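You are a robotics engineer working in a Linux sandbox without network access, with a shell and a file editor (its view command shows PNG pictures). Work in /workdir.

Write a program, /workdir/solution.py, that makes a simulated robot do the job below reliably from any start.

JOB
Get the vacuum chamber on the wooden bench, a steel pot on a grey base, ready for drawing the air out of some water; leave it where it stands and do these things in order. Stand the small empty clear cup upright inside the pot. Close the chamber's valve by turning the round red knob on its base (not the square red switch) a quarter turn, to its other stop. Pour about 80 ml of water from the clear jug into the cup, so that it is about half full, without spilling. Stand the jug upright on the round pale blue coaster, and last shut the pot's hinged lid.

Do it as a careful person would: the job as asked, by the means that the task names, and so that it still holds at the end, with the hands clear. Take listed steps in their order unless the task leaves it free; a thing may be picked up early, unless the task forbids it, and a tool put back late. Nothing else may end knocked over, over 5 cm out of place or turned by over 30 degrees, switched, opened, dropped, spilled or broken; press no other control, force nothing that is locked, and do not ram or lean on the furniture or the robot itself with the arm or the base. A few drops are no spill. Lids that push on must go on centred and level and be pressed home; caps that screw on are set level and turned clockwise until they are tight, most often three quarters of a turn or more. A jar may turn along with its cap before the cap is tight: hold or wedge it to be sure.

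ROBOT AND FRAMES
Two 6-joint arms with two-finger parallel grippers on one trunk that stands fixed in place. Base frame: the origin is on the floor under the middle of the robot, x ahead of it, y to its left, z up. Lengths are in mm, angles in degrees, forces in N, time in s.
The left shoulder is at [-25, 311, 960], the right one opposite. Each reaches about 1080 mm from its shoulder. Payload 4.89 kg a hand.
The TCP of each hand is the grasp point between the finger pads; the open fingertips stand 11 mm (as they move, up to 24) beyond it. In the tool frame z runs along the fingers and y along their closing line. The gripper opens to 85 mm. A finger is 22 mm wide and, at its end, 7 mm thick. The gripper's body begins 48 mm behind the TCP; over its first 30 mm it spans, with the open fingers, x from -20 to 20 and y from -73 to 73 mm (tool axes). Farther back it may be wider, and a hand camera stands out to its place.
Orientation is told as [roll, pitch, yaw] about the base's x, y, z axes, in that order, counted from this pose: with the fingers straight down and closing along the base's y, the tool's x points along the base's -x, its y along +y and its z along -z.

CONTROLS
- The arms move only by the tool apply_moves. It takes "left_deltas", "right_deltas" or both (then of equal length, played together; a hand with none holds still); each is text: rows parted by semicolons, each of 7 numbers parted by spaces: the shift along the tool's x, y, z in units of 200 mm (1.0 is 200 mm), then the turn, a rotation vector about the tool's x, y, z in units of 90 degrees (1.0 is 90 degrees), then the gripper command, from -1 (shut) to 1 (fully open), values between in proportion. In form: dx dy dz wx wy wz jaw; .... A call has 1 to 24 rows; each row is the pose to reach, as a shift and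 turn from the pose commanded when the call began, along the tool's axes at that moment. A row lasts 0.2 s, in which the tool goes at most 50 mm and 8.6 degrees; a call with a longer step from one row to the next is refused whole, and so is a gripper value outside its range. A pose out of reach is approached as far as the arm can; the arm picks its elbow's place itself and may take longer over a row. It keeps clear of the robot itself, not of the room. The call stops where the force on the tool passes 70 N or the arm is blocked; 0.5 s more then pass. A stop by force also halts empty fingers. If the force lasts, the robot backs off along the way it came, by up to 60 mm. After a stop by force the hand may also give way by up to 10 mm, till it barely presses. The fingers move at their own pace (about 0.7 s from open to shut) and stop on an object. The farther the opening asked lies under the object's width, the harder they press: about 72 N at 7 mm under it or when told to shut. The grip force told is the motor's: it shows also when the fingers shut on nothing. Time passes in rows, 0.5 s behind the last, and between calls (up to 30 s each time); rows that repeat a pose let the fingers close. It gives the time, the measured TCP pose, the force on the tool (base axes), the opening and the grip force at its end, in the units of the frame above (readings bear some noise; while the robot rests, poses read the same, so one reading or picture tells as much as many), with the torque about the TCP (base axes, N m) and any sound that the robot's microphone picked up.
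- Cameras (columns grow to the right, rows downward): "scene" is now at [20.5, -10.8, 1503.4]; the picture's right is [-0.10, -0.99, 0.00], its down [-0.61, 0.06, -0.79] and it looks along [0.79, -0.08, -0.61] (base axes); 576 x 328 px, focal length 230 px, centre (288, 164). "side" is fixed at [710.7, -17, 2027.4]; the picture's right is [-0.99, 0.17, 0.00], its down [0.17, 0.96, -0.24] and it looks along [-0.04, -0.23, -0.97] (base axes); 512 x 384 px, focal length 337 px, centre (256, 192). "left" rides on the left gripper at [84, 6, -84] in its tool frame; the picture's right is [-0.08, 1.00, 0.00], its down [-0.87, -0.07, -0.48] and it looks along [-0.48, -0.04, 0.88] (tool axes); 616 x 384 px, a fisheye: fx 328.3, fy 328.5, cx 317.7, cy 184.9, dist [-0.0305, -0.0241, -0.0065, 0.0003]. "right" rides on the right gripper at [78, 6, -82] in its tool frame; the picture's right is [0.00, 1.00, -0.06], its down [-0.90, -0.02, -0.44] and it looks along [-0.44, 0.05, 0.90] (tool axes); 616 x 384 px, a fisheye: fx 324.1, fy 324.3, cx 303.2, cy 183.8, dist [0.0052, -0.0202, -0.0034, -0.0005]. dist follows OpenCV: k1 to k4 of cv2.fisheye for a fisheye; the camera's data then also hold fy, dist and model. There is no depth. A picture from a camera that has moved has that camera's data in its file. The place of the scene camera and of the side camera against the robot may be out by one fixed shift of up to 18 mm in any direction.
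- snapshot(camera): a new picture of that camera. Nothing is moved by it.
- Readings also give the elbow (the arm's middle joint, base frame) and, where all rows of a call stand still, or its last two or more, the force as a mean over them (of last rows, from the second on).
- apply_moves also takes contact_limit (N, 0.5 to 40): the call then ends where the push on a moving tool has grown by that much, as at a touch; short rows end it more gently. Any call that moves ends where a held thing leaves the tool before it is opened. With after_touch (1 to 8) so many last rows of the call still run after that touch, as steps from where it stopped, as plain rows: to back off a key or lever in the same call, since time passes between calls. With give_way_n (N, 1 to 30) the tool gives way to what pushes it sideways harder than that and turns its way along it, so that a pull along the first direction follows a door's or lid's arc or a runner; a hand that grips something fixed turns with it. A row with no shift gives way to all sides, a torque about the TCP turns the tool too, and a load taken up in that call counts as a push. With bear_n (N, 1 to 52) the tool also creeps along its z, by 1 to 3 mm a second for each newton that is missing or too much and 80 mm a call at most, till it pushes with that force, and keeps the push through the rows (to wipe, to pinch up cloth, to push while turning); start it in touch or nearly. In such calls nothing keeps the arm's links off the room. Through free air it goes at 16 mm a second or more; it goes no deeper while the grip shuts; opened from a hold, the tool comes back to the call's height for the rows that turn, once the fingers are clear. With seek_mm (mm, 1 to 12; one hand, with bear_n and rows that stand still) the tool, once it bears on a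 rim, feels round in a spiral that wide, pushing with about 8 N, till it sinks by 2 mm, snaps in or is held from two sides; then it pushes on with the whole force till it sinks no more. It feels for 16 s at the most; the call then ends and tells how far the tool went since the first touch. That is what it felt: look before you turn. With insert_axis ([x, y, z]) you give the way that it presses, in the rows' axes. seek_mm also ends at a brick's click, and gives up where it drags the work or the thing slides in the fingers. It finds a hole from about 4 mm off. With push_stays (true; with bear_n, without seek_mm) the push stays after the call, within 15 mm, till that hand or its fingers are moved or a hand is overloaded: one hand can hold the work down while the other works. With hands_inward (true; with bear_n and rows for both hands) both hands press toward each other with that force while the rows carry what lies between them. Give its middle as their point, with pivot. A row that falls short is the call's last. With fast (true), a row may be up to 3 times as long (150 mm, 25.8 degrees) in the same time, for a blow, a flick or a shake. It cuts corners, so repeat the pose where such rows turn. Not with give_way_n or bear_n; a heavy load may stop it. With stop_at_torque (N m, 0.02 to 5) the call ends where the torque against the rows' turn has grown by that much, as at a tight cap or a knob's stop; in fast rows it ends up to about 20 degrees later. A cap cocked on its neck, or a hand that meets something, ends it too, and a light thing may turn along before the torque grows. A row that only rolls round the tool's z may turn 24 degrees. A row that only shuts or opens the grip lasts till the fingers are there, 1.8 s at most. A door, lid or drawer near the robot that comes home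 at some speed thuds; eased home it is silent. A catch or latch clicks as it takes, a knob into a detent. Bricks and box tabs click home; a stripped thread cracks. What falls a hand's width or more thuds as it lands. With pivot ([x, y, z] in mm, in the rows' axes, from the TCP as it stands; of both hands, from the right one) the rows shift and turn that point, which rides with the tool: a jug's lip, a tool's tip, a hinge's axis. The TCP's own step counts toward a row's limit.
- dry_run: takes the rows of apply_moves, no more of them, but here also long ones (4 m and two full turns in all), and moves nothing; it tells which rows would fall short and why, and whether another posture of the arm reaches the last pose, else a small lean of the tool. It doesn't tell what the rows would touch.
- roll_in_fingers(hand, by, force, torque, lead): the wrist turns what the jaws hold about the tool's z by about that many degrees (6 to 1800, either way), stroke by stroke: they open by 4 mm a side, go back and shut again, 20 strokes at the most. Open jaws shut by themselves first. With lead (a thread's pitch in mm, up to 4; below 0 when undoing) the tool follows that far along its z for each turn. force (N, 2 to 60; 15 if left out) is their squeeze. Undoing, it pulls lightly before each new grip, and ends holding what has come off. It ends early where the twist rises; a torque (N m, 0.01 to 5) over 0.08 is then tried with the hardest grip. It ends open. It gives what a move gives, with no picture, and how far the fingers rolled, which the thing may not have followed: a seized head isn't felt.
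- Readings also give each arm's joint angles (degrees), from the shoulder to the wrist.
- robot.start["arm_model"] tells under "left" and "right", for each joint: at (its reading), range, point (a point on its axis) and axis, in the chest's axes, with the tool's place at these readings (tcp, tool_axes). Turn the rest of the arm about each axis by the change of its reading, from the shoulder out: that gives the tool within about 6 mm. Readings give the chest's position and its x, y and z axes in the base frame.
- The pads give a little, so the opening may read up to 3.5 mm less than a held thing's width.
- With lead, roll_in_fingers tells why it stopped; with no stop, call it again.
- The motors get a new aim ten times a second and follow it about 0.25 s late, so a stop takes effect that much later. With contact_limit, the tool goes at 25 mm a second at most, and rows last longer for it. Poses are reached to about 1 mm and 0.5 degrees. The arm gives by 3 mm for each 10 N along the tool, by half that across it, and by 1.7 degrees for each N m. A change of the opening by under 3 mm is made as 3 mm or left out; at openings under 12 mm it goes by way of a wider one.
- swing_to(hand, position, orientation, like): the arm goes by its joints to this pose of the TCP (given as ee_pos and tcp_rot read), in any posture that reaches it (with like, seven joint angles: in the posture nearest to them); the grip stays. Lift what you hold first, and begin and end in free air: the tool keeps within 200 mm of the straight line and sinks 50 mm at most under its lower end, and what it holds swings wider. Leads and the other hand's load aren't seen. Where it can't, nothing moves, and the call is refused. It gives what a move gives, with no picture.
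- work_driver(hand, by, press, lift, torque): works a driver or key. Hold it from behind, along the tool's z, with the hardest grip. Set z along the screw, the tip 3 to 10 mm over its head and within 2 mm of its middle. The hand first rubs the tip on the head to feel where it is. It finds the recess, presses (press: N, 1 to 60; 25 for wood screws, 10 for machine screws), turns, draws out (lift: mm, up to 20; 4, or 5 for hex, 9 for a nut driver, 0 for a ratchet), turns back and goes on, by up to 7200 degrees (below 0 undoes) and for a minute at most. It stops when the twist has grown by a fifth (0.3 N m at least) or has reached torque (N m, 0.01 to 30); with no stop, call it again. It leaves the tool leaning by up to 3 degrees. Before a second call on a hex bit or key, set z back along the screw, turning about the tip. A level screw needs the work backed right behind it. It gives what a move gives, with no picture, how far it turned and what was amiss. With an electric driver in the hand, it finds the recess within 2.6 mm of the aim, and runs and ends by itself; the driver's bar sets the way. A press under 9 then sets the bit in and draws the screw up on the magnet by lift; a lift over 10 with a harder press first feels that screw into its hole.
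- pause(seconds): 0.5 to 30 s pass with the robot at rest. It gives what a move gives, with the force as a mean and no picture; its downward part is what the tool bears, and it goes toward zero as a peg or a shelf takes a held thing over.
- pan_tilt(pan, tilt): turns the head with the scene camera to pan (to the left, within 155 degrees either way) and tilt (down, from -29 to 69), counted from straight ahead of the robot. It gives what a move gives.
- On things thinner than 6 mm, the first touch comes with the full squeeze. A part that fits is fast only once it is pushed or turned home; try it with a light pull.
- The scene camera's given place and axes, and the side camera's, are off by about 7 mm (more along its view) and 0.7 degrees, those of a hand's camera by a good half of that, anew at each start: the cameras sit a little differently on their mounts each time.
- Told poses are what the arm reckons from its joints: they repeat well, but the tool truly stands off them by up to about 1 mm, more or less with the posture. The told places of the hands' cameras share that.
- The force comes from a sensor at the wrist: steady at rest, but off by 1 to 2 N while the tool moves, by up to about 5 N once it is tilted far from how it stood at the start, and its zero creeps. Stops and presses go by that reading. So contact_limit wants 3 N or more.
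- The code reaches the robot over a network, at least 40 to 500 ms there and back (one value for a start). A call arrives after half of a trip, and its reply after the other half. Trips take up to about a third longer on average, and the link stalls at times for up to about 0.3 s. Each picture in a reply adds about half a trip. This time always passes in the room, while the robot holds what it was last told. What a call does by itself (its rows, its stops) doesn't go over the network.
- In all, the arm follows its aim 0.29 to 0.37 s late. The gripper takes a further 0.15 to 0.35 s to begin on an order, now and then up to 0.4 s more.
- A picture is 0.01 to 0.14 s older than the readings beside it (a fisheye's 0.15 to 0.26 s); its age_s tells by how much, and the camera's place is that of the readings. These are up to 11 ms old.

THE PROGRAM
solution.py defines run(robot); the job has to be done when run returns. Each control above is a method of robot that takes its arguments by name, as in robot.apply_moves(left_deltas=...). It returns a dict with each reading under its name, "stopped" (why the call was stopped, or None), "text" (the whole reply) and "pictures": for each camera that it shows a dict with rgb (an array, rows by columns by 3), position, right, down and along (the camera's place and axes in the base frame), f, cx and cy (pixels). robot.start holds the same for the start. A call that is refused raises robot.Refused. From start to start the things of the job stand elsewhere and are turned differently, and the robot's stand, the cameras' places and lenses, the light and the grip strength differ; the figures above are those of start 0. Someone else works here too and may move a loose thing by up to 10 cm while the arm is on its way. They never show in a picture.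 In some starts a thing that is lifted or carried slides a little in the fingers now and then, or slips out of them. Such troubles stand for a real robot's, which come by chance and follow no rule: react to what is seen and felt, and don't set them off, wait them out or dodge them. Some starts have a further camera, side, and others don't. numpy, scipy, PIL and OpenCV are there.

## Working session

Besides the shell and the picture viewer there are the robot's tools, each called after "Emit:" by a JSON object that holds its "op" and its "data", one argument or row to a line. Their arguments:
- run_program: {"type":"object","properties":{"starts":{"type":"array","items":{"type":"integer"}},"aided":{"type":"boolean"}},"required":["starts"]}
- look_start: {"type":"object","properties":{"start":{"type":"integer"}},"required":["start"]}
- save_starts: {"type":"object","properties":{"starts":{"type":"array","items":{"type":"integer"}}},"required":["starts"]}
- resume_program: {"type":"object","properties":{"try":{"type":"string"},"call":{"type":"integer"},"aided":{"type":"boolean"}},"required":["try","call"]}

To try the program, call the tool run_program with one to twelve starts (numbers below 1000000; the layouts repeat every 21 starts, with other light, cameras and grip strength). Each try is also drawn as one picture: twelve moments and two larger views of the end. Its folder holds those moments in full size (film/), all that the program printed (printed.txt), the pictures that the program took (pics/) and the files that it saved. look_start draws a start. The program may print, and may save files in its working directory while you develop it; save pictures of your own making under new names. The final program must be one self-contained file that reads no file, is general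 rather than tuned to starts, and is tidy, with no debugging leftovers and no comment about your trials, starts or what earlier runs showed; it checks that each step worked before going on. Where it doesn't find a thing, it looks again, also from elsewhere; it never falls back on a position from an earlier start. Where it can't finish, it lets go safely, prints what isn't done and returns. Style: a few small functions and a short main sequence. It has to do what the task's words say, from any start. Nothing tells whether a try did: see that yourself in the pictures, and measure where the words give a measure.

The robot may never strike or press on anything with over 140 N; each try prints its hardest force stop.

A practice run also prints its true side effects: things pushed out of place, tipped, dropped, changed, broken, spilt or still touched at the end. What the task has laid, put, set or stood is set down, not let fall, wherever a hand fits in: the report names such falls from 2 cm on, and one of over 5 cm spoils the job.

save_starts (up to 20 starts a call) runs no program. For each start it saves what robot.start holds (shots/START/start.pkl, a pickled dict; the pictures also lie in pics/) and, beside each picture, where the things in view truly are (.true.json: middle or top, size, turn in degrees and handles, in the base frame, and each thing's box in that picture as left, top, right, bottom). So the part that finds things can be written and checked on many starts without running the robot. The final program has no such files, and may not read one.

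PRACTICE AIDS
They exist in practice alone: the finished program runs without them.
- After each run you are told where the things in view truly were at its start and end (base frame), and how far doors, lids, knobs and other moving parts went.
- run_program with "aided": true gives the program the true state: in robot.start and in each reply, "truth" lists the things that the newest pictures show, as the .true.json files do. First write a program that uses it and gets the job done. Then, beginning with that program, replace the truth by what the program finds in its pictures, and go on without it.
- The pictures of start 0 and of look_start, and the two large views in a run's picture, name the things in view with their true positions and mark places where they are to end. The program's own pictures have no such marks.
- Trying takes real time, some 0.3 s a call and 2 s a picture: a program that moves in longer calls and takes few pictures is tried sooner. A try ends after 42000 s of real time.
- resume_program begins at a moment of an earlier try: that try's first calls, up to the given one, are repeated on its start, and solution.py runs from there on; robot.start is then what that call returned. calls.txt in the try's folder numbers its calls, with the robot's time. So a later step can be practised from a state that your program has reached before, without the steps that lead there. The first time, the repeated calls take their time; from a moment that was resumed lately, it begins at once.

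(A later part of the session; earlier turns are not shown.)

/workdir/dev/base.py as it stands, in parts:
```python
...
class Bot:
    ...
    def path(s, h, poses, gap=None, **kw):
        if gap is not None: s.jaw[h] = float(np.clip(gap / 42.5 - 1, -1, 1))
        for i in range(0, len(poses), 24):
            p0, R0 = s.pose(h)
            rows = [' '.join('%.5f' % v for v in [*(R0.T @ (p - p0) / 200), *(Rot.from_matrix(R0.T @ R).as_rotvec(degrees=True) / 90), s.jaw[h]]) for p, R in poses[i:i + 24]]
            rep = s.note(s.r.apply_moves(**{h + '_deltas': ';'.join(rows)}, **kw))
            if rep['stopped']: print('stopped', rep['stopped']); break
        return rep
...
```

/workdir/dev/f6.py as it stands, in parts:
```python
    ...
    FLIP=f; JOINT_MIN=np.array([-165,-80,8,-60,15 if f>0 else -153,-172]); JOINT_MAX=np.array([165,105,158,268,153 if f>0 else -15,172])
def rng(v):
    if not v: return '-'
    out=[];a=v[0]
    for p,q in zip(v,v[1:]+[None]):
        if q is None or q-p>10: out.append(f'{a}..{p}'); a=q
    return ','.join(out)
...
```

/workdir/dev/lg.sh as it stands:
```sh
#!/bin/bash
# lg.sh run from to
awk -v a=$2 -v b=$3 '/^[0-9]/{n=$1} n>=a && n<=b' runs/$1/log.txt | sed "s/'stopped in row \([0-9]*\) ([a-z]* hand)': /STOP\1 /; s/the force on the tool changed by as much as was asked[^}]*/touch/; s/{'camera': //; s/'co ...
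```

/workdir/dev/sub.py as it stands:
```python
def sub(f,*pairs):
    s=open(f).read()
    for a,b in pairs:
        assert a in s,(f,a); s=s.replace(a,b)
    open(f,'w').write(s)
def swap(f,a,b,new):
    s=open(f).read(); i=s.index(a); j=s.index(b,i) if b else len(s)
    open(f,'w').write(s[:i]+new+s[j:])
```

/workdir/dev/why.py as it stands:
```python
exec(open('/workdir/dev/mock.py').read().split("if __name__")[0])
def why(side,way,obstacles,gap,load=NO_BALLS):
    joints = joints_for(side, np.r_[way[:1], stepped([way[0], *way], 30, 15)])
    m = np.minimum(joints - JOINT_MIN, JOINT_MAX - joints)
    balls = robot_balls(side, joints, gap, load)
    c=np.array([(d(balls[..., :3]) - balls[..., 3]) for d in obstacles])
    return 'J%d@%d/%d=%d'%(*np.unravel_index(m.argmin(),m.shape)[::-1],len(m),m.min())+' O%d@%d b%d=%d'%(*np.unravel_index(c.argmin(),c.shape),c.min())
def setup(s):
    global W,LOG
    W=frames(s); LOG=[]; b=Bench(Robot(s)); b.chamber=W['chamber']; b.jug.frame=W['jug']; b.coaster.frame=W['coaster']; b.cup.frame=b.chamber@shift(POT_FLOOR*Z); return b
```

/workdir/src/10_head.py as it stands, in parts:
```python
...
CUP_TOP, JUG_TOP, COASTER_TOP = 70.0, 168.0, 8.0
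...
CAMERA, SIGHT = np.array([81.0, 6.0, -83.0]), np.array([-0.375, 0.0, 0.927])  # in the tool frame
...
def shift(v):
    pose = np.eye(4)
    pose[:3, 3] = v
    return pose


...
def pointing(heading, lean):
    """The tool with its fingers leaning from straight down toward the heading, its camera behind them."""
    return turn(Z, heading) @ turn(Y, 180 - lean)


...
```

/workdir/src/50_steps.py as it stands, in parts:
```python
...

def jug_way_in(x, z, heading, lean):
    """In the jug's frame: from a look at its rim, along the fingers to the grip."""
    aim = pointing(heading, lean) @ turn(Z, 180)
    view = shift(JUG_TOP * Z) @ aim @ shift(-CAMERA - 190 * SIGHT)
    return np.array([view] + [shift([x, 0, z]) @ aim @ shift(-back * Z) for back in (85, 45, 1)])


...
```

```bash
cd /workdir && python3 - <<'EOF'
import sys; sys.path.insert(0,'dev')
from sub import *
sub('dev/f6.py',("def rng(v):","""def jug_way_in(x, z, heading, lean):
    view = shift(JUG_TOP * Z) @ pointing(heading, min(lean, 20)) @ shift(-CAMERA - 190 * SIGHT)
    return np.array([view] + [shift([x, 0, z]) @ pointing(heading, lean) @ shift(-back * Z) for back in (85, 45, 1)])
def rng(v):"""))
EOF
(python3 dev/f6.py "range(0,21,2)" "[(1,70)]" > dev/o1.txt 2>&1 & python3 dev/f6.py "range(1,21,2)" "[(1,70)]" > dev/o2.txt 2>&1; wait); cat dev/o1.txt dev/o2.txt | sed 's/ flip1 lean70//'; grep -n "left the tool" runs/013_start29/log.txt | cut -c1-60; n=$(grep "left the tool" runs/013_start29/log.txt | head -1| cut -d' ' -f1); dev/lg.sh 013_start29 $((n-4)) $n 260
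```

```text
1.6653345369377348e-16 [[  25.   21.  106.   10. -131.   19.]]
0 pot [ 780. -223.] -1 coaster [-101.  172.] jug [-11. 358.] -11
   l: grip -100..30 coaster -110..20 pour+ -20..-10 pour- -70..0
   r: grip -20..50 coaster -20..70 pour+ -20..40,80..110 pour- -10..20
2 pot [740.  16.] 2 coaster [-23. 173.] jug [-75. 329.] -38
   l: grip -110..40,100..110 coaster -100..30 pour+ -20..0 pour- -60..20
   r: grip 40..60 coaster -20..30 pour+ -20..60,90..110 pour- 0..20
4 pot [531. -77.] -3 coaster [-21. 235.] jug [ 15. 461.] 40
   l: grip -90..-30,20..50 coaster -100..-50,-10..20 pour+ -20..-10,50..60 pour- -70..10
   r: grip 30..50 coaster -50..-50,0..30 pour+ -10..60,90..110 pour- -80..-60,10..20
6 pot [719. 419.] 52 coaster [-96. 172.] jug [-40. 306.] -104
   l: grip -100..-70,10..10,70..80 coaster -110..-90,-20..0,50..70 pour+ -20..-20,40..60 pour- -70..0
8 pot [427.  16.] 6 coaster [-82. 200.] jug [ 20. 336.] -103
   l: grip -90..-60,80..80 coaster -110..-90,50..70 pour+ 40..80 pour- -70..0
   r: grip 30..30 coaster 30..70 pour+ -10..60,90..110 pour- -80..-50,20..20
10 pot [526.  71.] 2 coaster [-44. 181.] jug [-55. 356.] 99
   l: grip -110..-40,40..40,100..100 coaster -100..-60,10..20 pour+ -20..-10,60..80 pour- -90..-90,-60..20
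   r: grip 40..40 coaster 10..40 pour+ -10..70,100..110 pour- -60..-50,20..20
12 pot [808. 149.] 43 coaster [-42. 209.] jug [-63. 442.] -88
   l: grip -110..-80,0..0,60..100 coaster -100..-10,50..60 pour+ - pour- -80..-10
   r: grip 0..60 coaster -50..60 pour+ -20..20 pour- -30..20
14 pot [373.   2.] 2 coaster [-109.  235.] jug [ 27. 400.] -89
   l: grip -90..-50,90..90 coaster -120..-100,50..90 pour+ 40..80 pour- -70..0
16 pot [597.  63.] 1 coaster [-107.  181.] jug [-113.  359.] -168
   l: grip -120..-40,40..40,100..110 coaster -120..-60,10..20 pour+ -20..-10,60..80 pour- -90..-90,-50..20
   r: grip 40..60 coaster 10..70 pour+ -10..60,100..110 pour- 10..20
18 pot [762.  60.] -1 coaster [-108.  163.] jug [-71. 386.] 56
   l: grip -110..60 coaster -120..40 pour+ -20..0 pour- -90..-90,-50..20
20 pot [541.  17.] 0 coaster [-107.  179.] jug [-41. 447.] -45
   l: grip -100..-30,40..50,110..110 coaster -120..-70,10..20,70..70 pour+ -20..-10,60..80 pour- -90..-90,-60..10
1.6653345369377348e-16 [[  25.   21.  106.   10. -131.   19.]]
1 pot [ 743. -194.] 2 coaster [-102.  223.] jug [-59. 491.] 0
   l: grip -110..40,90..110 coaster -110..20,70..70 pour+ -20..-20 pour- -70..10
   r: grip 10..70 coaster -70..-70,-20..90 pour+ -20..40,80..110 pour- -80..-80,-10..20
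3 pot [519.  53.] 2 coaster [-73. 266.] jug [-71. 415.] 158
   l: grip -110..-40,50..50,110..110 coaster -110..-60,30..30,80..80 pour+ -20..-10,50..80 pour- -90..-90,-60..10
   r: grip 50..60 coaster 30..50 pour+ -10..60,100..110 pour- -70..-50,20..20
5 pot [513. -72.] -5 coaster [-107.  380.] jug [-17. 190.] -52
   l: grip -100..20 coaster -120..-50,30..30,90..110 pour+ -20..-10,50..60 pour- -60..10
   r: grip -50..-50,0..30 coaster 30..60 pour+ -10..60,90..110 pour- -80..-50,10..20
7 pot [757. -83.] 3 coaster [-110.  235.] jug [ 21. 425.] -88
   l: grip -90..40 coaster -120..20,80..90 pour+ -20..-10 pour- -70..20
9 pot [695.  57.] 2 coaster [-101.  194.] jug [-14. 319.] -87
   l: grip -100..50 coaster -110..30,80..80 pour+ -20..0,60..60 pour- -90..-90,-60..20
11 pot [830. 121.] 40 coaster [-88. 184.] jug [-89. 443.] -176
   l: grip -110..-80,0..0,60..100 coaster -110..-10,50..70 pour+ - pour- -80..-10
   r: grip 0..70 coaster -50..70 pour+ -20..30 pour- -30..20
13 pot [584. -92.] -2 coaster [-100.  225.] jug [  5. 484.] -116
   l: grip -90..50 coaster -110..-60,-10..20,70..90 pour+ -20..-10,50..50 pour- -70..10
15 pot [503. 424.] 39 coaster [-52. 206.] jug [-91. 480.] 149
   l: grip -60..-20 coaster -100..-50 pour+ -20..-10,50..90 pour- -90..-70,-20..10
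17 pot [384.  30.] 2 coaster [-100.  214.] jug [-63. 441.] -94
   l: grip -60..-60,100..110 coaster -110..-90,50..90 pour+ 40..80 pour- -60..0
19 pot [792. -19.] 2 coaster [-106.  236.] jug [ 23. 394.] -85
   l: grip -90..50 coaster -120..30,90..90 pour+ -20..0 pour- -60..20
1 t=0 survey>spot_chamber snapshot 'scene'} pic0 
    find_chamber [425,15,800,6] 0.0s
2 t=2.7 survey>measure_chamber>look>travel>travel r  [384,-517,1339] [0,0,-40] F[0,0,0] gap 85.1/0.1  
3 t=5.8 survey>measure_chamber>look>travel l  [414,69,1060] [-28,10,29] F[-0,-0,0] gap 85.1/0.1  
4 t=5.8 survey>measure_chamber>look>picture snapshot 'left'} pic1 
    find_rim [427,19,798,6,97] 0.2s
5 t=9.4 survey>measure_chamber>look>travel l  [394,23,1068] [0,-15,-17] F[-1,-0,1] gap 85.1/0.2  
6 t=9.4 survey>measure_chamber>look>picture snapshot 'left'} pic2 
    find_rim [427,17,801,6,99] 0.2s
7 t=14.3 survey>measure_chamber>look>travel l  [366,40,1055] [28,9,-125] F[-0,0,0] gap 85.1/0.0  
8 t=14.3 survey>measure_chamber>look>picture snapshot 'left'} pic3 
    find_rim [426,15,799,6,93] 0.1s
9 t=18.3 survey>measure_chamber>look>travel>travel l  [454,250,1321] [17,-4,-62] F[-0,0,-0] gap 85.1/0.0  
10 t=21.8 survey>measure_chamber>look>travel>travel l  [385,517,1341] [0,0,39] F[-0,-0,-0] gap 85.1/0.2  
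11 t=25.4 survey>measure_chamber>look>travel r  [486,-239,1268] [-17,-4,62] F[-0,-0,0] gap 85.1/0.1  
12 t=28.7 survey>measure_chamber>look>travel r  [374,-2,1060] [-28,9,127] F[-1,-1,-0] gap 85.1/0.1  
13 t=28.7 survey>measure_chamber>look>picture snapshot 'right'} pic4 
    find_rim [430,19,790,6,99] 0.2s
14 t=33.1 survey>measure_chamber>look>travel r  [422,-11,1060] [0,-14,65] F[-0,-1,-0] gap 85.1/0.0  
15 t=33.1 survey>measure_chamber>look>picture snapshot 'right'} pic5 
    find_rim [431,18,790,6,90] 0.4s
16 t=36.8 survey>measure_chamber>look>travel r  [393,-37,1269] [23,-8,-5] F[-0,-1,-2] gap 85.1/0.2  
17 t=39.9 survey>measure_chamber>look>travel r  [399,-39,1045] [28,9,-42] F[-0,-1,-2] gap 85.1/0.0  
18 t=39.9 survey>measure_chamber>look>picture snapshot 'right'} pic6 
    find_rim [427,15,788,6,100] 0.2s
19 t=45.2 survey>locate>sight>look>travel>travel r  [385,-518,1339] [0,0,-39] F[0,-0,-0] gap 85.1/0.1  
20 t=47.0 survey>locate>sight>look>travel l  [422,381,1196] [0,30,45] F[-0,0,-0] gap 85.1/0.0  
21 t=47.0 survey>locate>sight>look>picture snapshot 'left'} pic7 
    find_jug [412,350,794,-97,99] 0.2s
22 t=51.6 survey>locate>sight>look>travel l  [444,344,1069] [-0,15,0] F[0,1,-0] gap 85.1/0.1  
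23 t=51.6 survey>locate>sight>look>picture snapshot 'left'} pic8 
    find_jug [412,352,794,-98,100] 0.2s
24 t=56.2 stand_cup>locate>sight>look>travel>travel l  [383,517,1340] [0,-0,40] F[-0,0,-0] gap 85.1/0.0  
25 t=58.7 stand_cup>locate>sight>look>travel r  [482,-363,1098] [-0,30,-45] F[1,-0,-2] gap 85.1/0.1  
26 t=58.7 stand_cup>locate>sight>look>picture snapshot 'right'} pic9 
    find_cup [453,-433,795,6,100] 0.2s
27 t=64.1 stand_cup>locate>sight>look>travel r  [510,-438,960] [0,30,-0] F[1,1,0] gap 85.1/0.1  
28 t=64.1 stand_cup>locate>sight>look>picture snapshot 'right'} pic10 
    find_cup [454,-432,795,6,100] 0.2s
29 t=70.4 stand_cup>take>travel r  [454,-433,954] [0,-0,66] F[-0,-0,0] gap 85.1/0.1  
30 t=70.4 stand_cup>take>approach>picture snapshot 'right'} pic11 
    find_cup [454,-433,795,6,95] 0.0s
31 t=73.6 stand_cup>take>approach r {cl6} [454,-432,895] [-0,0,66] F[-0,-0,0] gap 85.1/0.0  
32 t=73.6 stand_cup>take>approach>picture snapshot 'right'} pic12 
    find_cup [454,-432,795,6,99] 0.0s
33 t=76.1 stand_cup>take>approach r {cl6} [454,-432,853] [-0,0,66] F[-0,-0,0] gap 85.1/0.1  
34 t=78.2 stand_cup>take>grasp>set_gap r  [454,-432,853] [0,-0,65] F[-0,0,0] gap 64.9/37.8   cup=([454,-433,830],46,0)
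35 t=79.1 stand_cup>carry r  [454,-432,867] [0,-0,65] F[-0,0,-0] gap 64.9/37.6   cup=([454,-433,844],46,0)
36 t=80.2 stand_cup>carry r  [454,-432,896] [0,-0,65] F[-0,-0,-0] gap 64.9/37.4   cup=([454,-433,873],46,0)
37 t=81.7 stand_cup>carry r  [455,-431,951] [0,-0,65] F[0,-0,-0] gap 64.9/37.7   cup=([455,-432,928],46,0)
38 t=83.2 stand_cup>carry r  [454,-432,1007] [0,-0,65] F[0,0,-0] gap 64.9/37.8   cup=([454,-433,984],46,0)
39 t=84.7 stand_cup>carry r  [453,-412,1044] [0,-0,65] F[0,-0,-0] gap 64.9/37.6   cup=([453,-413,1021],46,0)
40 t=86.1 stand_cup>carry r  [450,-356,1043] [0,-0,66] F[-0,0,0] gap 64.9/37.8   cup=([450,-357,1020],46,0)
41 t=87.6 stand_cup>carry r  [446,-301,1044] [0,-0,65] F[-0,-0,-0] gap 64.9/37.8   cup=([446,-301,1020],46,0)
42 t=89.1 stand_cup>carry r  [443,-244,1043] [0,-0,65] F[0,-0,0] gap 64.9/37.8   cup=([443,-245,1020],46,0)
43 t=90.6 stand_cup>carry r  [439,-189,1044] [0,-0,65] F[0,-0,-0] gap 64.9/37.6   cup=([440,-190,1021],46,0)
44 t=92.1 stand_cup>carry r  [436,-133,1043] [-0,-0,65] F[-0,-0,-0] gap 64.9/37.8   cup=([437,-134,1020],46,0)
45 t=93.5 stand_cup>carry r  [433,-77,1043] [0,-0,65] F[0,-0,-0] gap 64.9/38.0   cup=([433,-78,1020],46,0)
46 t=95.0 stand_cup>carry r  [429,-21,1043] [0,-0,65] F[-0,-0,0] gap 64.9/37.6   cup=([429,-22,1020],46,0)
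47 t=96.5 stand_cup>carry r  [428,16,1026] [0,-0,65] F[0,-0,0] gap 64.9/37.7   cup=([428,16,1002],46,0)
48 t=98.0 stand_cup>carry r  [427,16,969] [-0,-0,65] F[0,-0,-0] gap 64.9/37.5   cup=([427,16,946],46,0)
49 t=99.3 stand_cup>carry r  [428,15,928] [0,-0,65] F[0,0,-0] gap 64.0/32.5   cup=([428,15,905],42,0)
50 t=102.8 stand_cup>set_down r {cl5} [428,16,910] [0,-0,65] F[0,0,0] gap 64.0/32.4 {STOP15 'touch}  cup=([428,16,886],42,0)
51 t=104.1 stand_cup>set_down>set_gap r  [428,16,910] [0,-0,65] F[0,0,0] gap 71.5/0.0  
52 t=106.2 stand_cup r  [427,15,1043] [0,-0,65] F[-0,-0,-0] gap 71.5/0.1  
53 t=111.1 stand_cup>sight>look>travel r  [391,61,1016] [0,30,135] F[-1,-0,1] gap 85.1/0.1  
54 t=111.1 stand_cup>sight>look>picture snapshot 'right'} pic13 
    find_cup [427,15,851,6,82] 0.2s
55 t=115.2 close_valve>travel>travel r  [455,-254,1259] [-9,14,59] F[-0,0,1] gap 85.1/0.0  
56 t=118.7 close_valve>travel>travel r  [384,-517,1340] [0,-0,-40] F[-0,-0,0] gap 85.1/0.1  
57 t=121.7 close_valve>travel l  [428,98,1197] [7,-19,14] F[-0,0,0] gap 85.1/0.2  
58 t=124.6 close_valve>travel l  [252,-71,911] [0,-30,6] F[-0,0,0] gap 85.1/0.1  
59 t=125.5 close_valve l  [253,-71,912] [0,-30,5] F[-0,0,0] gap 85.1/0.0  
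60 t=125.5 close_valve>picture snapshot 'left'} pic14 
    find_knob [427,16,795,5] 0.0s
61 t=127.2 close_valve l  [281,-67,859] [0,-30,5] F[-1,0,0] gap 29.9/0.0  
62 t=129.5 close_valve l {cl7} [298,-65,834] [0,-29,6] F[-0,0,1] gap 29.9/0.1  
63 t=130.8 close_valve l  [297,-70,832] [22,-28,-5] F[-1,1,0] gap 29.9/0.1  
64 t=132.3 close_valve>set_gap l  [297,-70,832] [22,-28,-5] F[-0,1,-0] gap 21.6/60.4   dial=89.9
65 t=137.9 close_valve l {'stop_at_torque': 0.25} [296,-62,832] [-22,-28,17] F[0,-3,0] gap 21.6/60.5   dial=50.3
66 t=139.7 close_valve>set_gap l  [296,-60,832] [-22,-28,17] F[-0,-0,0] gap 29.9/0.0   dial=50.2
67 t=141.6 close_valve l  [298,-70,833] [22,-28,-5] F[-0,1,0] gap 29.9/0.1  
68 t=143.0 close_valve>set_gap l  [298,-70,833] [22,-28,-5] F[-0,1,0] gap 21.1/54.3  
69 t=149.5 close_valve l {'stop_at_torque': 0.25} [297,-61,833] [-22,-28,16] F[3,-3,0] gap 21.1/54.2   dial=10.4
70 t=151.2 close_valve>set_gap l  [297,-61,833] [-22,-28,16] F[-0,-0,0] gap 30.8/0.1  
71 t=153.1 close_valve l  [297,-69,833] [22,-28,-5] F[-1,1,-0] gap 30.8/0.0  
72 t=155.2 close_valve>set_gap l  [297,-70,832] [22,-28,-5] F[0,-2,0] gap 20.9/46.4  
73 t=157.2 close_valve l {'stop_at_torque': 0.25} [297,-67,833] [10,-29,1] F[-0,-0,0] gap 20.9/46.5 {STOP7 'the torque grew by the amount asked; the commanded pose is now the measured one'}  dial=0.8
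74 t=158.7 close_valve>set_gap l  [297,-68,833] [10,-29,0] F[-0,0,-0] gap 20.9/24.5   dial=1.2
75 t=160.4 close_valve l  [297,-67,832] [6,-29,2] F[-0,-0,-0] gap 21.1/25.5   dial=-0.0
76 t=161.7 close_valve>set_gap l  [297,-67,832] [5,-29,3] F[-0,0,-0] gap 29.9/0.0  
77 t=163.1 close_valve l  [252,-70,912] [-0,-30,6] F[-1,0,-0] gap 29.9/0.1  
78 t=168.8 pour_water>locate>sight>look>travel l  [325,182,996] [35,30,-34] F[0,0,-0] gap 84.7/0.0  
79 t=168.8 pour_water>locate>sight>look>picture snapshot 'left'} pic15 
    find_coaster [324,204,795,5,87] 0.2s
80 t=174.0 pour_water>locate>sight>look>travel l  [348,184,910] [-0,15,-30] F[0,0,-0] gap 84.7/0.0  
81 t=174.0 pour_water>locate>sight>look>picture snapshot 'left'} pic16 
    find_coaster [326,204,795,5,100] 0.1s
82 t=179.0 pour_water>locate>sight>look>travel l  [426,358,1208] [-0,15,44] F[0,-0,-0] gap 84.7/0.0  
83 t=179.0 pour_water>locate>sight>look>picture snapshot 'left'} pic17 
    find_jug [413,351,795,-98,100] 0.2s
84 t=183.3 pour_water>locate>sight>look>travel l  [445,346,1070] [0,15,0] F[-0,0,-0] gap 84.7/0.0  
85 t=183.3 pour_water>locate>sight>look>picture snapshot 'left'} pic18 
    find_jug [412,351,795,-98,100] 0.2s
86 t=201.9 pour_water>take>travel l  [422,383,1050] [-0,14,81] F[0,-0,-0] gap 44.9/0.1  
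87 t=201.9 pour_water>take>approach>picture snapshot 'left'} pic19 
    find_jug [411,352,796,-97,100] 0.0s
88 t=204.7 pour_water>take>approach l {cl6} [422,427,1031] [-0,15,82] F[0,-0,-0] gap 44.9/0.0  
89 t=204.7 pour_water>take>approach>picture snapshot 'left'} pic20 
    find_jug [411,352,795,-97,94] 0.0s
90 t=207.7 pour_water>take>approach l {cl6} [419,417,981] [0,15,82] F[0,-0,-0] gap 44.9/0.1  
91 t=207.7 pour_water>take>approach>picture snapshot 'left'} pic21 
    find_jug [411,352,796,-97,86] 0.0s
92 t=210.4 pour_water>take>approach l {cl6} [418,405,934] [0,14,82] F[-0,0,-0] gap 44.9/0.1  
93 t=212.1 pour_water>take>grasp>set_gap l  [418,405,935] [0,14,82] F[1,1,-0] gap 22.0/78.7   jug=([413,370,879],82,0)
94 t=212.1 pour_water>take>grasp>check_load>picture snapshot 'left'} pic22 
    find_held_jug [0,-0,1,-0,0,-0,0,67] 0.0s
95 t=213.4 pour_water>carry l {cl6} [418,405,935] [0,14,82] F[-0,-0,-0] gap 22.0/78.6 {STOP3 'touch}  jug=([413,369,879],82,0)
96 t=213.4 pour_water>carry>check_load>picture snapshot 'left'} pic23  jug=([413,370,879],82,0)
    find_held_jug [0,-0,2,-0,1,-0,1,67] 0.0s
97 t=214.7 pour_water>carry l {cl6} [418,405,936] [0,14,82] F[0,0,-6] gap 22.0/78.8 {STOP3 'touch}  jug=([413,370,880],82,1)
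98 t=214.7 pour_water>carry>check_load>picture snapshot 'left'} pic24 
    find_held_jug [1,-0,3,-0,2,-0,2,66] 0.0s
99 t=216.2 pour_water>carry l {cl6} [419,407,947] [0,17,82] F[-0,-0,-9] gap 22.0/78.4   jug=([414,369,893],82,2)
100 t=216.2 pour_water>carry>check_load>picture snapshot 'left'} pic25 
    find_held_jug [-0,0,1,0,1,-0,1,65] 0.0s
101 t=217.1 pour_water>carry l {cl6} [419,406,944] [0,18,82] F[0,0,-9] gap 22.0/79.2   jug=([414,367,891],82,3)
102 t=217.1 pour_water>carry>check_load>picture snapshot 'left'} pic26 
    find_held_jug [-0,-0,3,-0,2,0,2,64] 0.0s
103 t=218.3 pour_water>carry l {cl6} [419,405,942] [0,21,82] F[0,0,-8] gap 22.0/78.1   jug=([413,364,890],82,6)
104 t=218.3 pour_water>carry>check_load>picture snapshot 'left'} pic27 
    find_held_jug [0,0,-1,0,-0,0,0,66] 0.0s
105 t=220.4 pour_water>carry l {cl6} [413,396,958] [0,21,85] F[0,0,-8] gap 22.0/78.5   jug=([409,355,907],85,6)
106 t=220.4 pour_water>carry>check_load>picture snapshot 'left'} pic28 
    find_held_jug [-0,0,-0,0,-0,0,0,65] 0.0s
107 t=223.6 pour_water>carry l {cl6} [381,351,962] [0,21,100] F[-0,0,-8] gap 22.0/78.5   jug=([388,311,911],100,6)
< truncated lines 192-226 >
...g=([405,350,909],89,1)
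131 t=256.7 clear_hands>put_back>carry>check_load>picture snapshot 'left'} pic41 
    find_held_jug [-0,-0,-0,-0,0,-0,0,73] 0.0s
132 t=259.1 clear_hands>put_back>carry l {cl6} [419,410,941] [-0,29,82] F[-0,0,-8] gap 17.2/78.2   jug=([414,368,890],82,2)
133 t=259.1 clear_hands>put_back>carry>check_load>picture snapshot 'left'} pic42 
    find_held_jug [0,0,-1,-0,-0,-0,0,72] 0.0s
134 t=261.7 clear_hands>put_back>set_down l {cl5} [419,410,931] [-0,29,82] F[0,0,-7] gap 17.2/78.5 {STOP10 'touch}  jug=([413,368,880],82,2)
135 t=262.9 clear_hands>put_back>set_down>set_gap l  [419,410,931] [-0,29,82] F[-0,0,-0] gap 45.1/0.1   jug=([414,366,879],82,0)
136 t=264.6 clear_hands l  [423,433,1015] [-0,29,82] F[-0,-0,-0] gap 45.1/0.1  
137 t=267.2 clear_hands>travel l  [385,517,1340] [0,-0,39] F[-0,0,-0] gap 45.1/0.0  
138 t=271.1 pour_water>locate>sight>look>travel l  [342,205,1049] [-0,15,29] F[0,0,-0] gap 85.1/0.1  
139 t=271.1 pour_water>locate>sight>look>picture snapshot 'left'} pic43 
    find_coaster [326,204,795,5,100] 0.3s
140 t=276.3 pour_water>locate>sight>look>travel l  [355,191,910] [0,14,-14] F[1,0,-0] gap 85.1/0.1  
141 t=276.3 pour_water>locate>sight>look>picture snapshot 'left'} pic44 
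    find_coaster [325,205,795,5,100] 0.2s
142 t=280.6 pour_water>locate>sight>look>travel l  [420,338,1209] [0,15,-29] F[0,0,-0] gap 85.1/0.1  
143 t=280.6 pour_water>locate>sight>look>picture snapshot 'left'} pic45 
    find_jug [412,347,793,-98,100] 0.2s
144 t=284.8 pour_water>locate>sight>look>travel l  [441,332,1069] [0,14,-15] F[0,0,-1] gap 85.1/0.0  
145 t=284.8 pour_water>locate>sight>look>picture snapshot 'left'} pic46 
    find_jug [412,347,795,-98,100] 0.2s
146 t=303.2 pour_water>take>travel l  [422,379,1050] [-0,15,81] F[0,0,0] gap 45.1/0.0  
147 t=303.2 pour_water>take>approach>picture snapshot 'left'} pic47 
    find_jug [412,347,795,-98,100] 0.0s
148 t=305.9 pour_water>take>approach l {cl6} [423,422,1030] [0,15,81] F[0,0,-0] gap 45.1/0.1  
149 t=305.9 pour_water>take>approach>picture snapshot 'left'} pic48 
    find_jug [411,346,795,-98,93] 0.0s
150 t=308.9 pour_water>take>approach l {cl6} [421,411,982] [-0,14,81] F[-0,-0,-0] gap 45.1/0.1  
151 t=308.9 pour_water>take>approach>picture snapshot 'left'} pic49 
    find_jug [411,346,796,-98,86] 0.0s
152 t=311.7 pour_water>take>approach l {cl6} [419,399,933] [0,15,81] F[0,-0,-0] gap 45.1/0.2  
153 t=313.4 pour_water>take>grasp>set_gap l  [419,399,934] [0,14,81] F[0,1,2] gap 22.0/78.7   jug=([413,364,879],81,0)
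154 t=313.4 pour_water>take>grasp>check_load>picture snapshot 'left'} pic50 
    find_held_jug [1,0,1,0,0,-0,0,69] 0.0s
155 t=314.6 pour_water>carry l {cl6} [418,399,934] [0,14,81] F[-1,0,-1] gap 22.0/78.8 {STOP3 'touch} 
156 t=314.6 pour_water>carry>check_load>picture snapshot 'left'} pic51 
    find_held_jug [2,-0,1,-0,0,0,0,68] 0.0s
157 t=315.7 pour_water>carry l {cl6} [419,399,934] [0,14,81] F[0,0,-0] gap 21.6/78.7 {STOP2 'touch} 
158 t=315.7 pour_water>carry>check_load>picture snapshot 'left'} pic52 
    find_held_jug [1,-0,1,-0,0,-0,0,68] 0.0s
159 t=317.1 pour_water>carry l {cl6} [418,399,935] [0,14,81] F[0,0,-7] gap 21.6/78.5 {STOP3 'touch}  jug=([413,364,880],81,1)
160 t=317.1 pour_water>carry>check_load>picture snapshot 'left'} pic53 
    find_held_jug [2,-0,2,-0,1,-0,2,66] 0.1s
161 t=318.4 pour_water>carry l {cl6} [418,399,950] [0,14,81] F[0,0,-9] gap 21.6/78.7   jug=([413,364,895],81,1)
162 t=318.4 pour_water>carry>check_load>picture snapshot 'left'} pic54 
    find_held_jug [2,-0,0,0,-0,-0,0,67] 0.0s
163 t=319.4 pour_water>carry l {cl6} [420,402,947] [0,15,81] F[0,-0,-9] gap 21.6/79.0   jug=([415,366,892],81,0)
164 t=319.4 pour_water>carry>check_load>picture snapshot 'left'} pic55 
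    find_held_jug [-0,-0,0,-0,0,-0,0,68] 0.0s
165 t=321.4 pour_water>carry l {cl6} [412,392,964] [0,14,85] F[-0,0,-8] gap 21.6/79.3   jug=([408,358,909],85,1)
166 t=321.4 pour_water>carry>check_load>picture snapshot 'left'} pic56  jug=([408,357,909],85,1)
    find_held_jug [-0,0,1,0,1,-0,1,64] 0.1s
167 t=323.6 pour_water>carry l {cl6} [396,371,966] [0,16,92] F[0,0,-8] gap 21.6/78.2   jug=([398,334,911],92,1)
168 t=323.6 pour_water>carry>check_load>picture snapshot 'left'} pic57 
    find_held_jug [-0,-0,0,-0,1,0,1,69] 0.0s
169 t=326.5 pour_water>carry l {cl6} [364,327,968] [0,15,108] F[0,0,-8] gap 21.6/78.9   jug=([375,292,914],108,0)
170 t=326.5 pour_water>carry>check_load>picture snapshot 'left'} pic58 
    find_held_jug [-0,-0,3,-0,3,0,3,71] 0.0s
171 t=328.4 pour_water>carry l {cl6} [358,315,968] [0,19,111] F[-0,0,-0] gap 22.0/0.2 {STOP6 'touch}  jug=([367,276,882],115,7) coaster=([317,200,799],-121,0)
172 t=329.9 clear_hands>set_gap l  [358,316,967] [0,19,112] F[-0,0,-0] gap 45.1/0.0   jug=([368,277,882],114,7)
173 t=331.6 clear_hands l  [353,331,1054] [0,19,112] F[0,0,-0] gap 45.1/0.1  
174 t=335.6 clear_hands>travel l  [385,516,1341] [0,0,40] F[0,-0,-0] gap 45.1/0.0  
175 t=339.8 pour_water>locate>sight>look>travel l  [345,160,1043] [10,10,30] F[0,0,-0] gap 85.1/0.0  
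176 t=339.8 pour_water>locate>sight>look>picture snapshot 'left'} pic59 
    find_coaster [317,197,795,5,84] 0.2s
177 t=345.2 pour_water>locate>sight>look>travel>travel l  [385,518,1339] [-0,0,40] F[0,0,-0] gap 85.1/0.0  
178 t=349.5 pour_water>locate>sight>look>travel r  [503,-120,1223] [-18,2,86] F[-0,-1,0] gap 85.1/0.1  
179 t=353.4 pour_water>locate>sight>look>travel r  [268,175,901] [-22,20,160] F[-1,-2,-1] gap 85.1/0.0  
180 t=353.4 pour_water>locate>sight>look>picture snapshot 'right'} pic60 
    find_coaster [317,200,795,5,82] 0.2s
181 t=358.8 pour_water>locate>sight>look>travel>travel r  [512,-151,1232] [-17,0,79] F[-0,-0,0] gap 85.1/0.1  
182 t=362.7 pour_water>locate>sight>look>travel>travel r  [384,-516,1339] [0,-0,-40] F[0,0,-0] gap 85.1/0.1  
183 t=364.7 pour_water>locate>sight>look>travel l  [436,315,1195] [0,29,45] F[-0,0,-0] gap 85.1/0.2  
184 t=364.7 pour_water>locate>sight>look>picture snapshot 'left'} pic61 
    find_jug [380,264,798,-67,100] 0.2s
185 t=370.0 pour_water>locate>sight>look>travel l  [413,266,1073] [-0,15,15] F[-0,0,-0] gap 85.1/0.0  
186 t=370.0 pour_water>locate>sight>look>picture snapshot 'left'} pic62 
    find_jug [381,266,797,-64,100] 0.2s
187 t=383.3 pour_water>take>travel>travel l  [384,517,1341] [-0,-0,40] F[1,-0,-1] gap 85.1/0.1  
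188 t=386.8 pour_water>take>travel r  [545,-119,1265] [-3,8,54] F[0,-0,0] gap 45.1/0.1  
189 t=390.1 pour_water>take>travel r  [374,299,1052] [-0,15,115] F[-0,0,1] gap 45.1/0.0  
190 t=390.1 pour_water>take>approach>picture snapshot 'right'} pic63 
    find_jug [380,266,798,-64,100] 0.0s
191 t=392.8 pour_water>take>approach r {cl6} [348,334,1033] [-0,15,115] F[0,0,1] gap 45.1/0.1  
192 t=392.8 pour_water>take>approach>picture snapshot 'right'} pic64 
    find_jug [380,266,798,-65,100] 0.0s
193 t=395.6 pour_water>take>approach r {cl6} [353,326,984] [0,14,114] F[-0,0,1] gap 45.1/0.0  
194 t=395.6 pour_water>take>approach>picture snapshot 'right'} pic65 
    find_jug [380,266,798,-64,100] 0.0s
195 t=398.6 pour_water>take>approach r {cl6} [358,313,936] [0,15,115] F[-0,0,1] gap 45.1/0.1  
196 t=400.3 pour_water>take>grasp>set_gap r  [358,313,936] [0,15,115] F[0,0,1] gap 22.0/78.7   jug=([369,276,882],114,7)
197 t=400.3 pour_water>take>grasp>check_load>picture snapshot 'right'} pic66 
    find_held_jug [1,-0,2,-0,1,0,1,88] 0.0s
198 t=401.7 pour_water>carry r {cl6} [356,314,940] [-0,15,115] F[-0,0,2] gap 20.5/78.5 {STOP3 'touch}  jug=([366,279,885],118,8) coaster=([315,197,799],-122,0)
199 t=401.7 pour_water>carry>check_load>picture snapshot 'right'} pic67 
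    find_held_jug [3,3,-1,-0,1,0,1,83] 0.0s
200 t=403.0 pour_water>carry r {cl6} [356,314,940] [-0,15,115] F[-1,1,0] gap 20.5/78.5 {STOP3 'touch}  jug=([366,280,885],118,8)
201 t=403.0 pour_water>carry>check_load>picture snapshot 'right'} pic68 
    find_held_jug [-0,0,0,-0,0,0,1,84] 0.0s
202 t=404.1 pour_water>carry r {cl6} [357,313,939] [-0,16,115] F[-0,0,-2] gap 20.5/79.0 {STOP3 'touch}  jug=([366,278,884],117,7)
203 t=404.1 pour_water>carry>check_load>picture snapshot 'right'} pic69 
    find_held_jug [-0,-0,-0,-0,0,0,0,83] 0.0s
204 t=405.8 pour_water>carry r {cl6} [354,316,952] [0,17,115] F[0,0,-7] gap 20.5/78.7   jug=([363,280,898],118,8)
205 t=405.8 pour_water>carry>check_load>picture snapshot 'right'} pic70  jug=([363,280,897],118,8)
    find_held_jug [-0,-0,-0,-0,0,0,0,82] 0.0s
206 t=407.6 pour_water>carry r {cl6} [356,315,968] [0,16,111] F[0,0,-6] gap 20.5/78.9   jug=([363,280,913],114,8)
207 t=407.6 pour_water>carry>check_load>picture snapshot 'right'} pic71 
    find_held_jug [-0,-0,-0,-0,0,0,0,83] 0.0s
208 t=410.9 pour_water>carry r {cl6} [369,309,972] [0,16,92] F[0,0,-6] gap 20.5/78.7   jug=([364,273,917],94,8)
209 t=410.9 pour_water>carry>check_load>picture snapshot 'right'} pic72 
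    find_held_jug [-0,-0,-0,-0,0,0,0,83] 0.0s
210 t=414.8 pour_water>carry r {cl6} [373,292,1010] [-0,3,86] F[-0,0,-7] gap 20.5/78.7   jug=([365,271,948],89,17)
211 t=414.8 pour_water>carry>check_load>picture snapshot 'right'} pic73 
    find_held_jug [-0,-0,-0,-0,0,0,13,84] 0.0s
212 t=417.9 pour_water>carry r {cl6} [371,268,1061] [0,-15,86] F[-0,-0,-10] gap 20.5/78.6   jug=([364,268,996],89,35)
213 t=417.9 pour_water>carry>check_load>picture snapshot 'right'} pic74 
    find_held_jug [-0,0,-0,-0,0,0,32,80] 0.0s
214 t=420.9 pour_water>carry r {cl6} [379,234,1092] [-0,-28,85] F[-0,-1,-10] gap 19.6/78.8   jug=([371,240,1025],88,40)
215 t=420.9 pour_water>carry>check_load>picture snapshot 'right'} pic75 
    find_held_jug [-0,-0,5,-0,0,0,46,74] 0.0s
216 t=423.7 pour_water>carry r {cl6} [396,200,1089] [-0,-27,86] F[0,-1,-10] gap 19.6/78.5   jug=([389,205,1022],88,39)
217 t=423.7 pour_water>carry>check_load>picture snapshot 'right'} pic76 
    find_held_jug [-1,-0,10,0,8,0,53,66] 0.0s
218 t=423.7 clear_hands>put_back>check_load>picture snapshot 'right'} pic77 
    find_held_jug [0,0,-3,0,-2,0,51,67] 0.0s
219 t=426.8 clear_hands>put_back>carry r {cl6} [376,250,1083] [0,-21,86] F[-0,-1,-9] gap 17.6/78.9   jug=([368,246,1015],85,34)
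220 t=426.8 clear_hands>put_back>carry>check_load>picture snapshot 'right'} pic78  jug=([368,247,1015],85,34)
    find_held_jug [5,-2,-6,0,-7,0,38,73] 0.0s
221 t=429.8 clear_hands>put_back>carry r {cl6} [374,273,1061] [-0,-17,86] F[0,-0,-9] gap 17.6/78.4   jug=([366,264,993],85,30)
222 t=429.8 clear_hands>put_back>carry>check_load>picture snapshot 'right'} pic79 
    find_held_jug [0,-0,0,0,-0,0,33,63] 0.0s
223 t=433.0 clear_hands>put_back>carry r {cl6} [377,294,1008] [-0,1,86] F[0,0,-7] gap 17.6/78.5   jug=([367,263,947],85,12)
224 t=433.0 clear_hands>put_back>carry>check_load>picture snapshot 'right'} pic80 
    find_held_jug [0,-0,0,-0,0,0,15,71] 0.0s
225 t=436.8 clear_hands>put_back>carry r {cl6} [373,313,968] [0,16,91] F[0,0,-7] gap 17.6/78.7   jug=([367,281,910],90,10)
226 t=436.8 clear_hands>put_back>carry>check_load>picture snapshot 'right'} pic81 
    find_held_jug [-1,-0,-1,-0,9,-0,9,91] 0.0s
227 t=438.4 clear_hands>put_back>carry r {cl6} [374,313,968] [-0,21,91] F[0,1,-6] gap 17.6/78.7 {'right hand out of reach,approached as far as the arm can': 'row 4 (row 4: joint 3 at its end (1 is at 
228 t=438.4 clear_hands>put_back>carry>check_load>picture snapshot 'right'} pic82 
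    find_held_jug [0,-0,-0,-0,-0,-0,4,88] 0.0s
229 t=441.8 clear_hands>put_back>carry r {cl6} [354,318,945] [0,26,115] F[-0,0,-6] gap 17.6/79.0   jug=([365,278,893],114,7)
230 t=441.8 clear_hands>put_back>carry>check_load>picture snapshot 'right'} pic83 
    find_held_jug [-0,0,1,-0,1,-0,1,93] 0.0s
231 t=444.4 clear_hands>put_back>set_down r {cl5} [355,318,935] [0,26,115] F[-0,0,-5] gap 17.6/78.6 {STOP10 'touch}  jug=([366,277,883],114,7)
232 t=446.5 clear_hands>put_back>set_down>set_gap r  [354,317,935] [0,26,115] F[-0,0,2] gap 44.9/0.2   jug=([362,279,882],116,6) coaster=([315,196,799],-122,0)
233 t=451.0 clear_hands>travel r  [506,-211,1282] [-5,15,44] F[0,1,1] gap 44.9/0.1   jug=([362,260,883],130,7) coaster=([314,192,799],-121,0)
234 t=455.1 clear_hands>travel r  [387,-518,1341] [-0,-0,-39] F[0,-0,0] gap 44.9/0.0  
235 t=459.1 pour_water>locate>sight>look>travel l  [330,205,1048] [0,15,45] F[0,-0,-1] gap 85.1/0.0  
236 t=459.1 pour_water>locate>sight>look>picture snapshot 'left'} pic84 
    find_coaster [314,190,795,5,77] 0.2s
237 t=465.2 pour_water>locate>sight>look>travel>travel l  [385,517,1340] [-0,0,39] F[-0,-0,-0] gap 85.1/0.1  
238 t=468.5 pour_water>locate>sight>look>travel r  [450,-53,1200] [6,9,-64] F[0,-1,-1] gap 84.7/0.0  
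239 t=471.3 pour_water>locate>sight>look>travel r  [315,158,910] [0,15,-74] F[0,-0,-0] gap 84.7/0.1  
240 t=471.3 pour_water>locate>sight>look>picture snapshot 'right'} pic85 
    find_coaster [314,191,795,5,77] 0.2s
241 t=475.7 pour_water>locate>sight>look>travel>travel r  [466,-94,1209] [6,8,-63] F[0,-0,-1] gap 84.7/0.3  
242 t=478.6 pour_water>locate>sight>look>travel>travel r  [383,-515,1341] [0,-0,-40] F[0,0,-0] gap 84.7/0.1  
243 t=481.0 pour_water>locate>sight>look>travel l  [393,260,1208] [0,15,15] F[1,0,-1] gap 85.1/0.0  
244 t=481.0 pour_water>locate>sight>look>picture snapshot 'left'} pic86 
    find_jug [381,251,795,-49,99] 0.2s
245 t=485.5 pour_water>locate>sight>look>travel l  [414,253,1070] [0,15,14] F[0,0,-1] gap 85.1/0.1  
246 t=485.5 pour_water>locate>sight>look>picture snapshot 'left'} pic87 
    find_jug [380,251,797,-48,100] 0.2s
247 t=500.6 pour_water>take>travel>travel l  [382,519,1337] [-0,0,40] F[0,0,-0] gap 85.1/0.0  
248 t=504.4 pour_water>take>travel r  [537,-138,1257] [-4,8,61] F[0,0,0] gap 44.9/0.1  
249 t=507.6 pour_water>take>travel r  [362,280,1053] [-0,15,131] F[0,-0,1] gap 44.9/0.0  
250 t=507.6 pour_water>take>approach>picture snapshot 'right'} pic88 
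    find_jug [380,253,798,-48,100] 0.0s
251 t=510.4 pour_water>take>approach r {cl6} [330,309,1033] [-0,14,131] F[-0,-0,1] gap 44.9/0.0  
252 t=510.4 pour_water>take>approach>picture snapshot 'right'} pic89 
    find_jug [380,251,798,-49,100] 0.0s
253 t=513.2 pour_water>take>approach r {cl6} [336,302,984] [0,15,131] F[-0,0,1] gap 44.9/0.1  
254 t=513.2 pour_water>take>approach>picture snapshot 'right'} pic90 
    find_jug [379,251,799,-48,100] 0.0s
255 t=516.0 pour_water>take>approach r {cl6} [345,291,937] [0,15,131] F[-0,-0,1] gap 44.9/0.2  
256 t=518.1 pour_water>take>grasp>set_gap r  [344,291,938] [0,15,131] F[-0,0,3] gap 21.6/78.0   jug=([364,259,883],132,7) coaster=([314,190,799],-122,0)
257 t=518.1 pour_water>take>grasp>check_load>picture snapshot 'right'} pic91 
    find_held_jug [1,0,-0,-0,-1,0,1,85] 0.0s
258 t=519.5 pour_water>carry r {cl6} [344,291,940] [-0,14,130] F[-1,0,3] gap 21.1/78.7 {STOP3 'touch}  jug=([363,262,884],134,7)
259 t=519.5 pour_water>carry>check_load>picture snapshot 'right'} pic92 
    find_held_jug [0,1,-1,-0,0,0,0,84] 0.0s
260 t=520.9 pour_water>carry r {cl6} [343,292,942] [-0,13,131] F[-1,0,0] gap 21.1/78.4 {STOP2 'touch}  jug=([360,263,885],134,8)
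```

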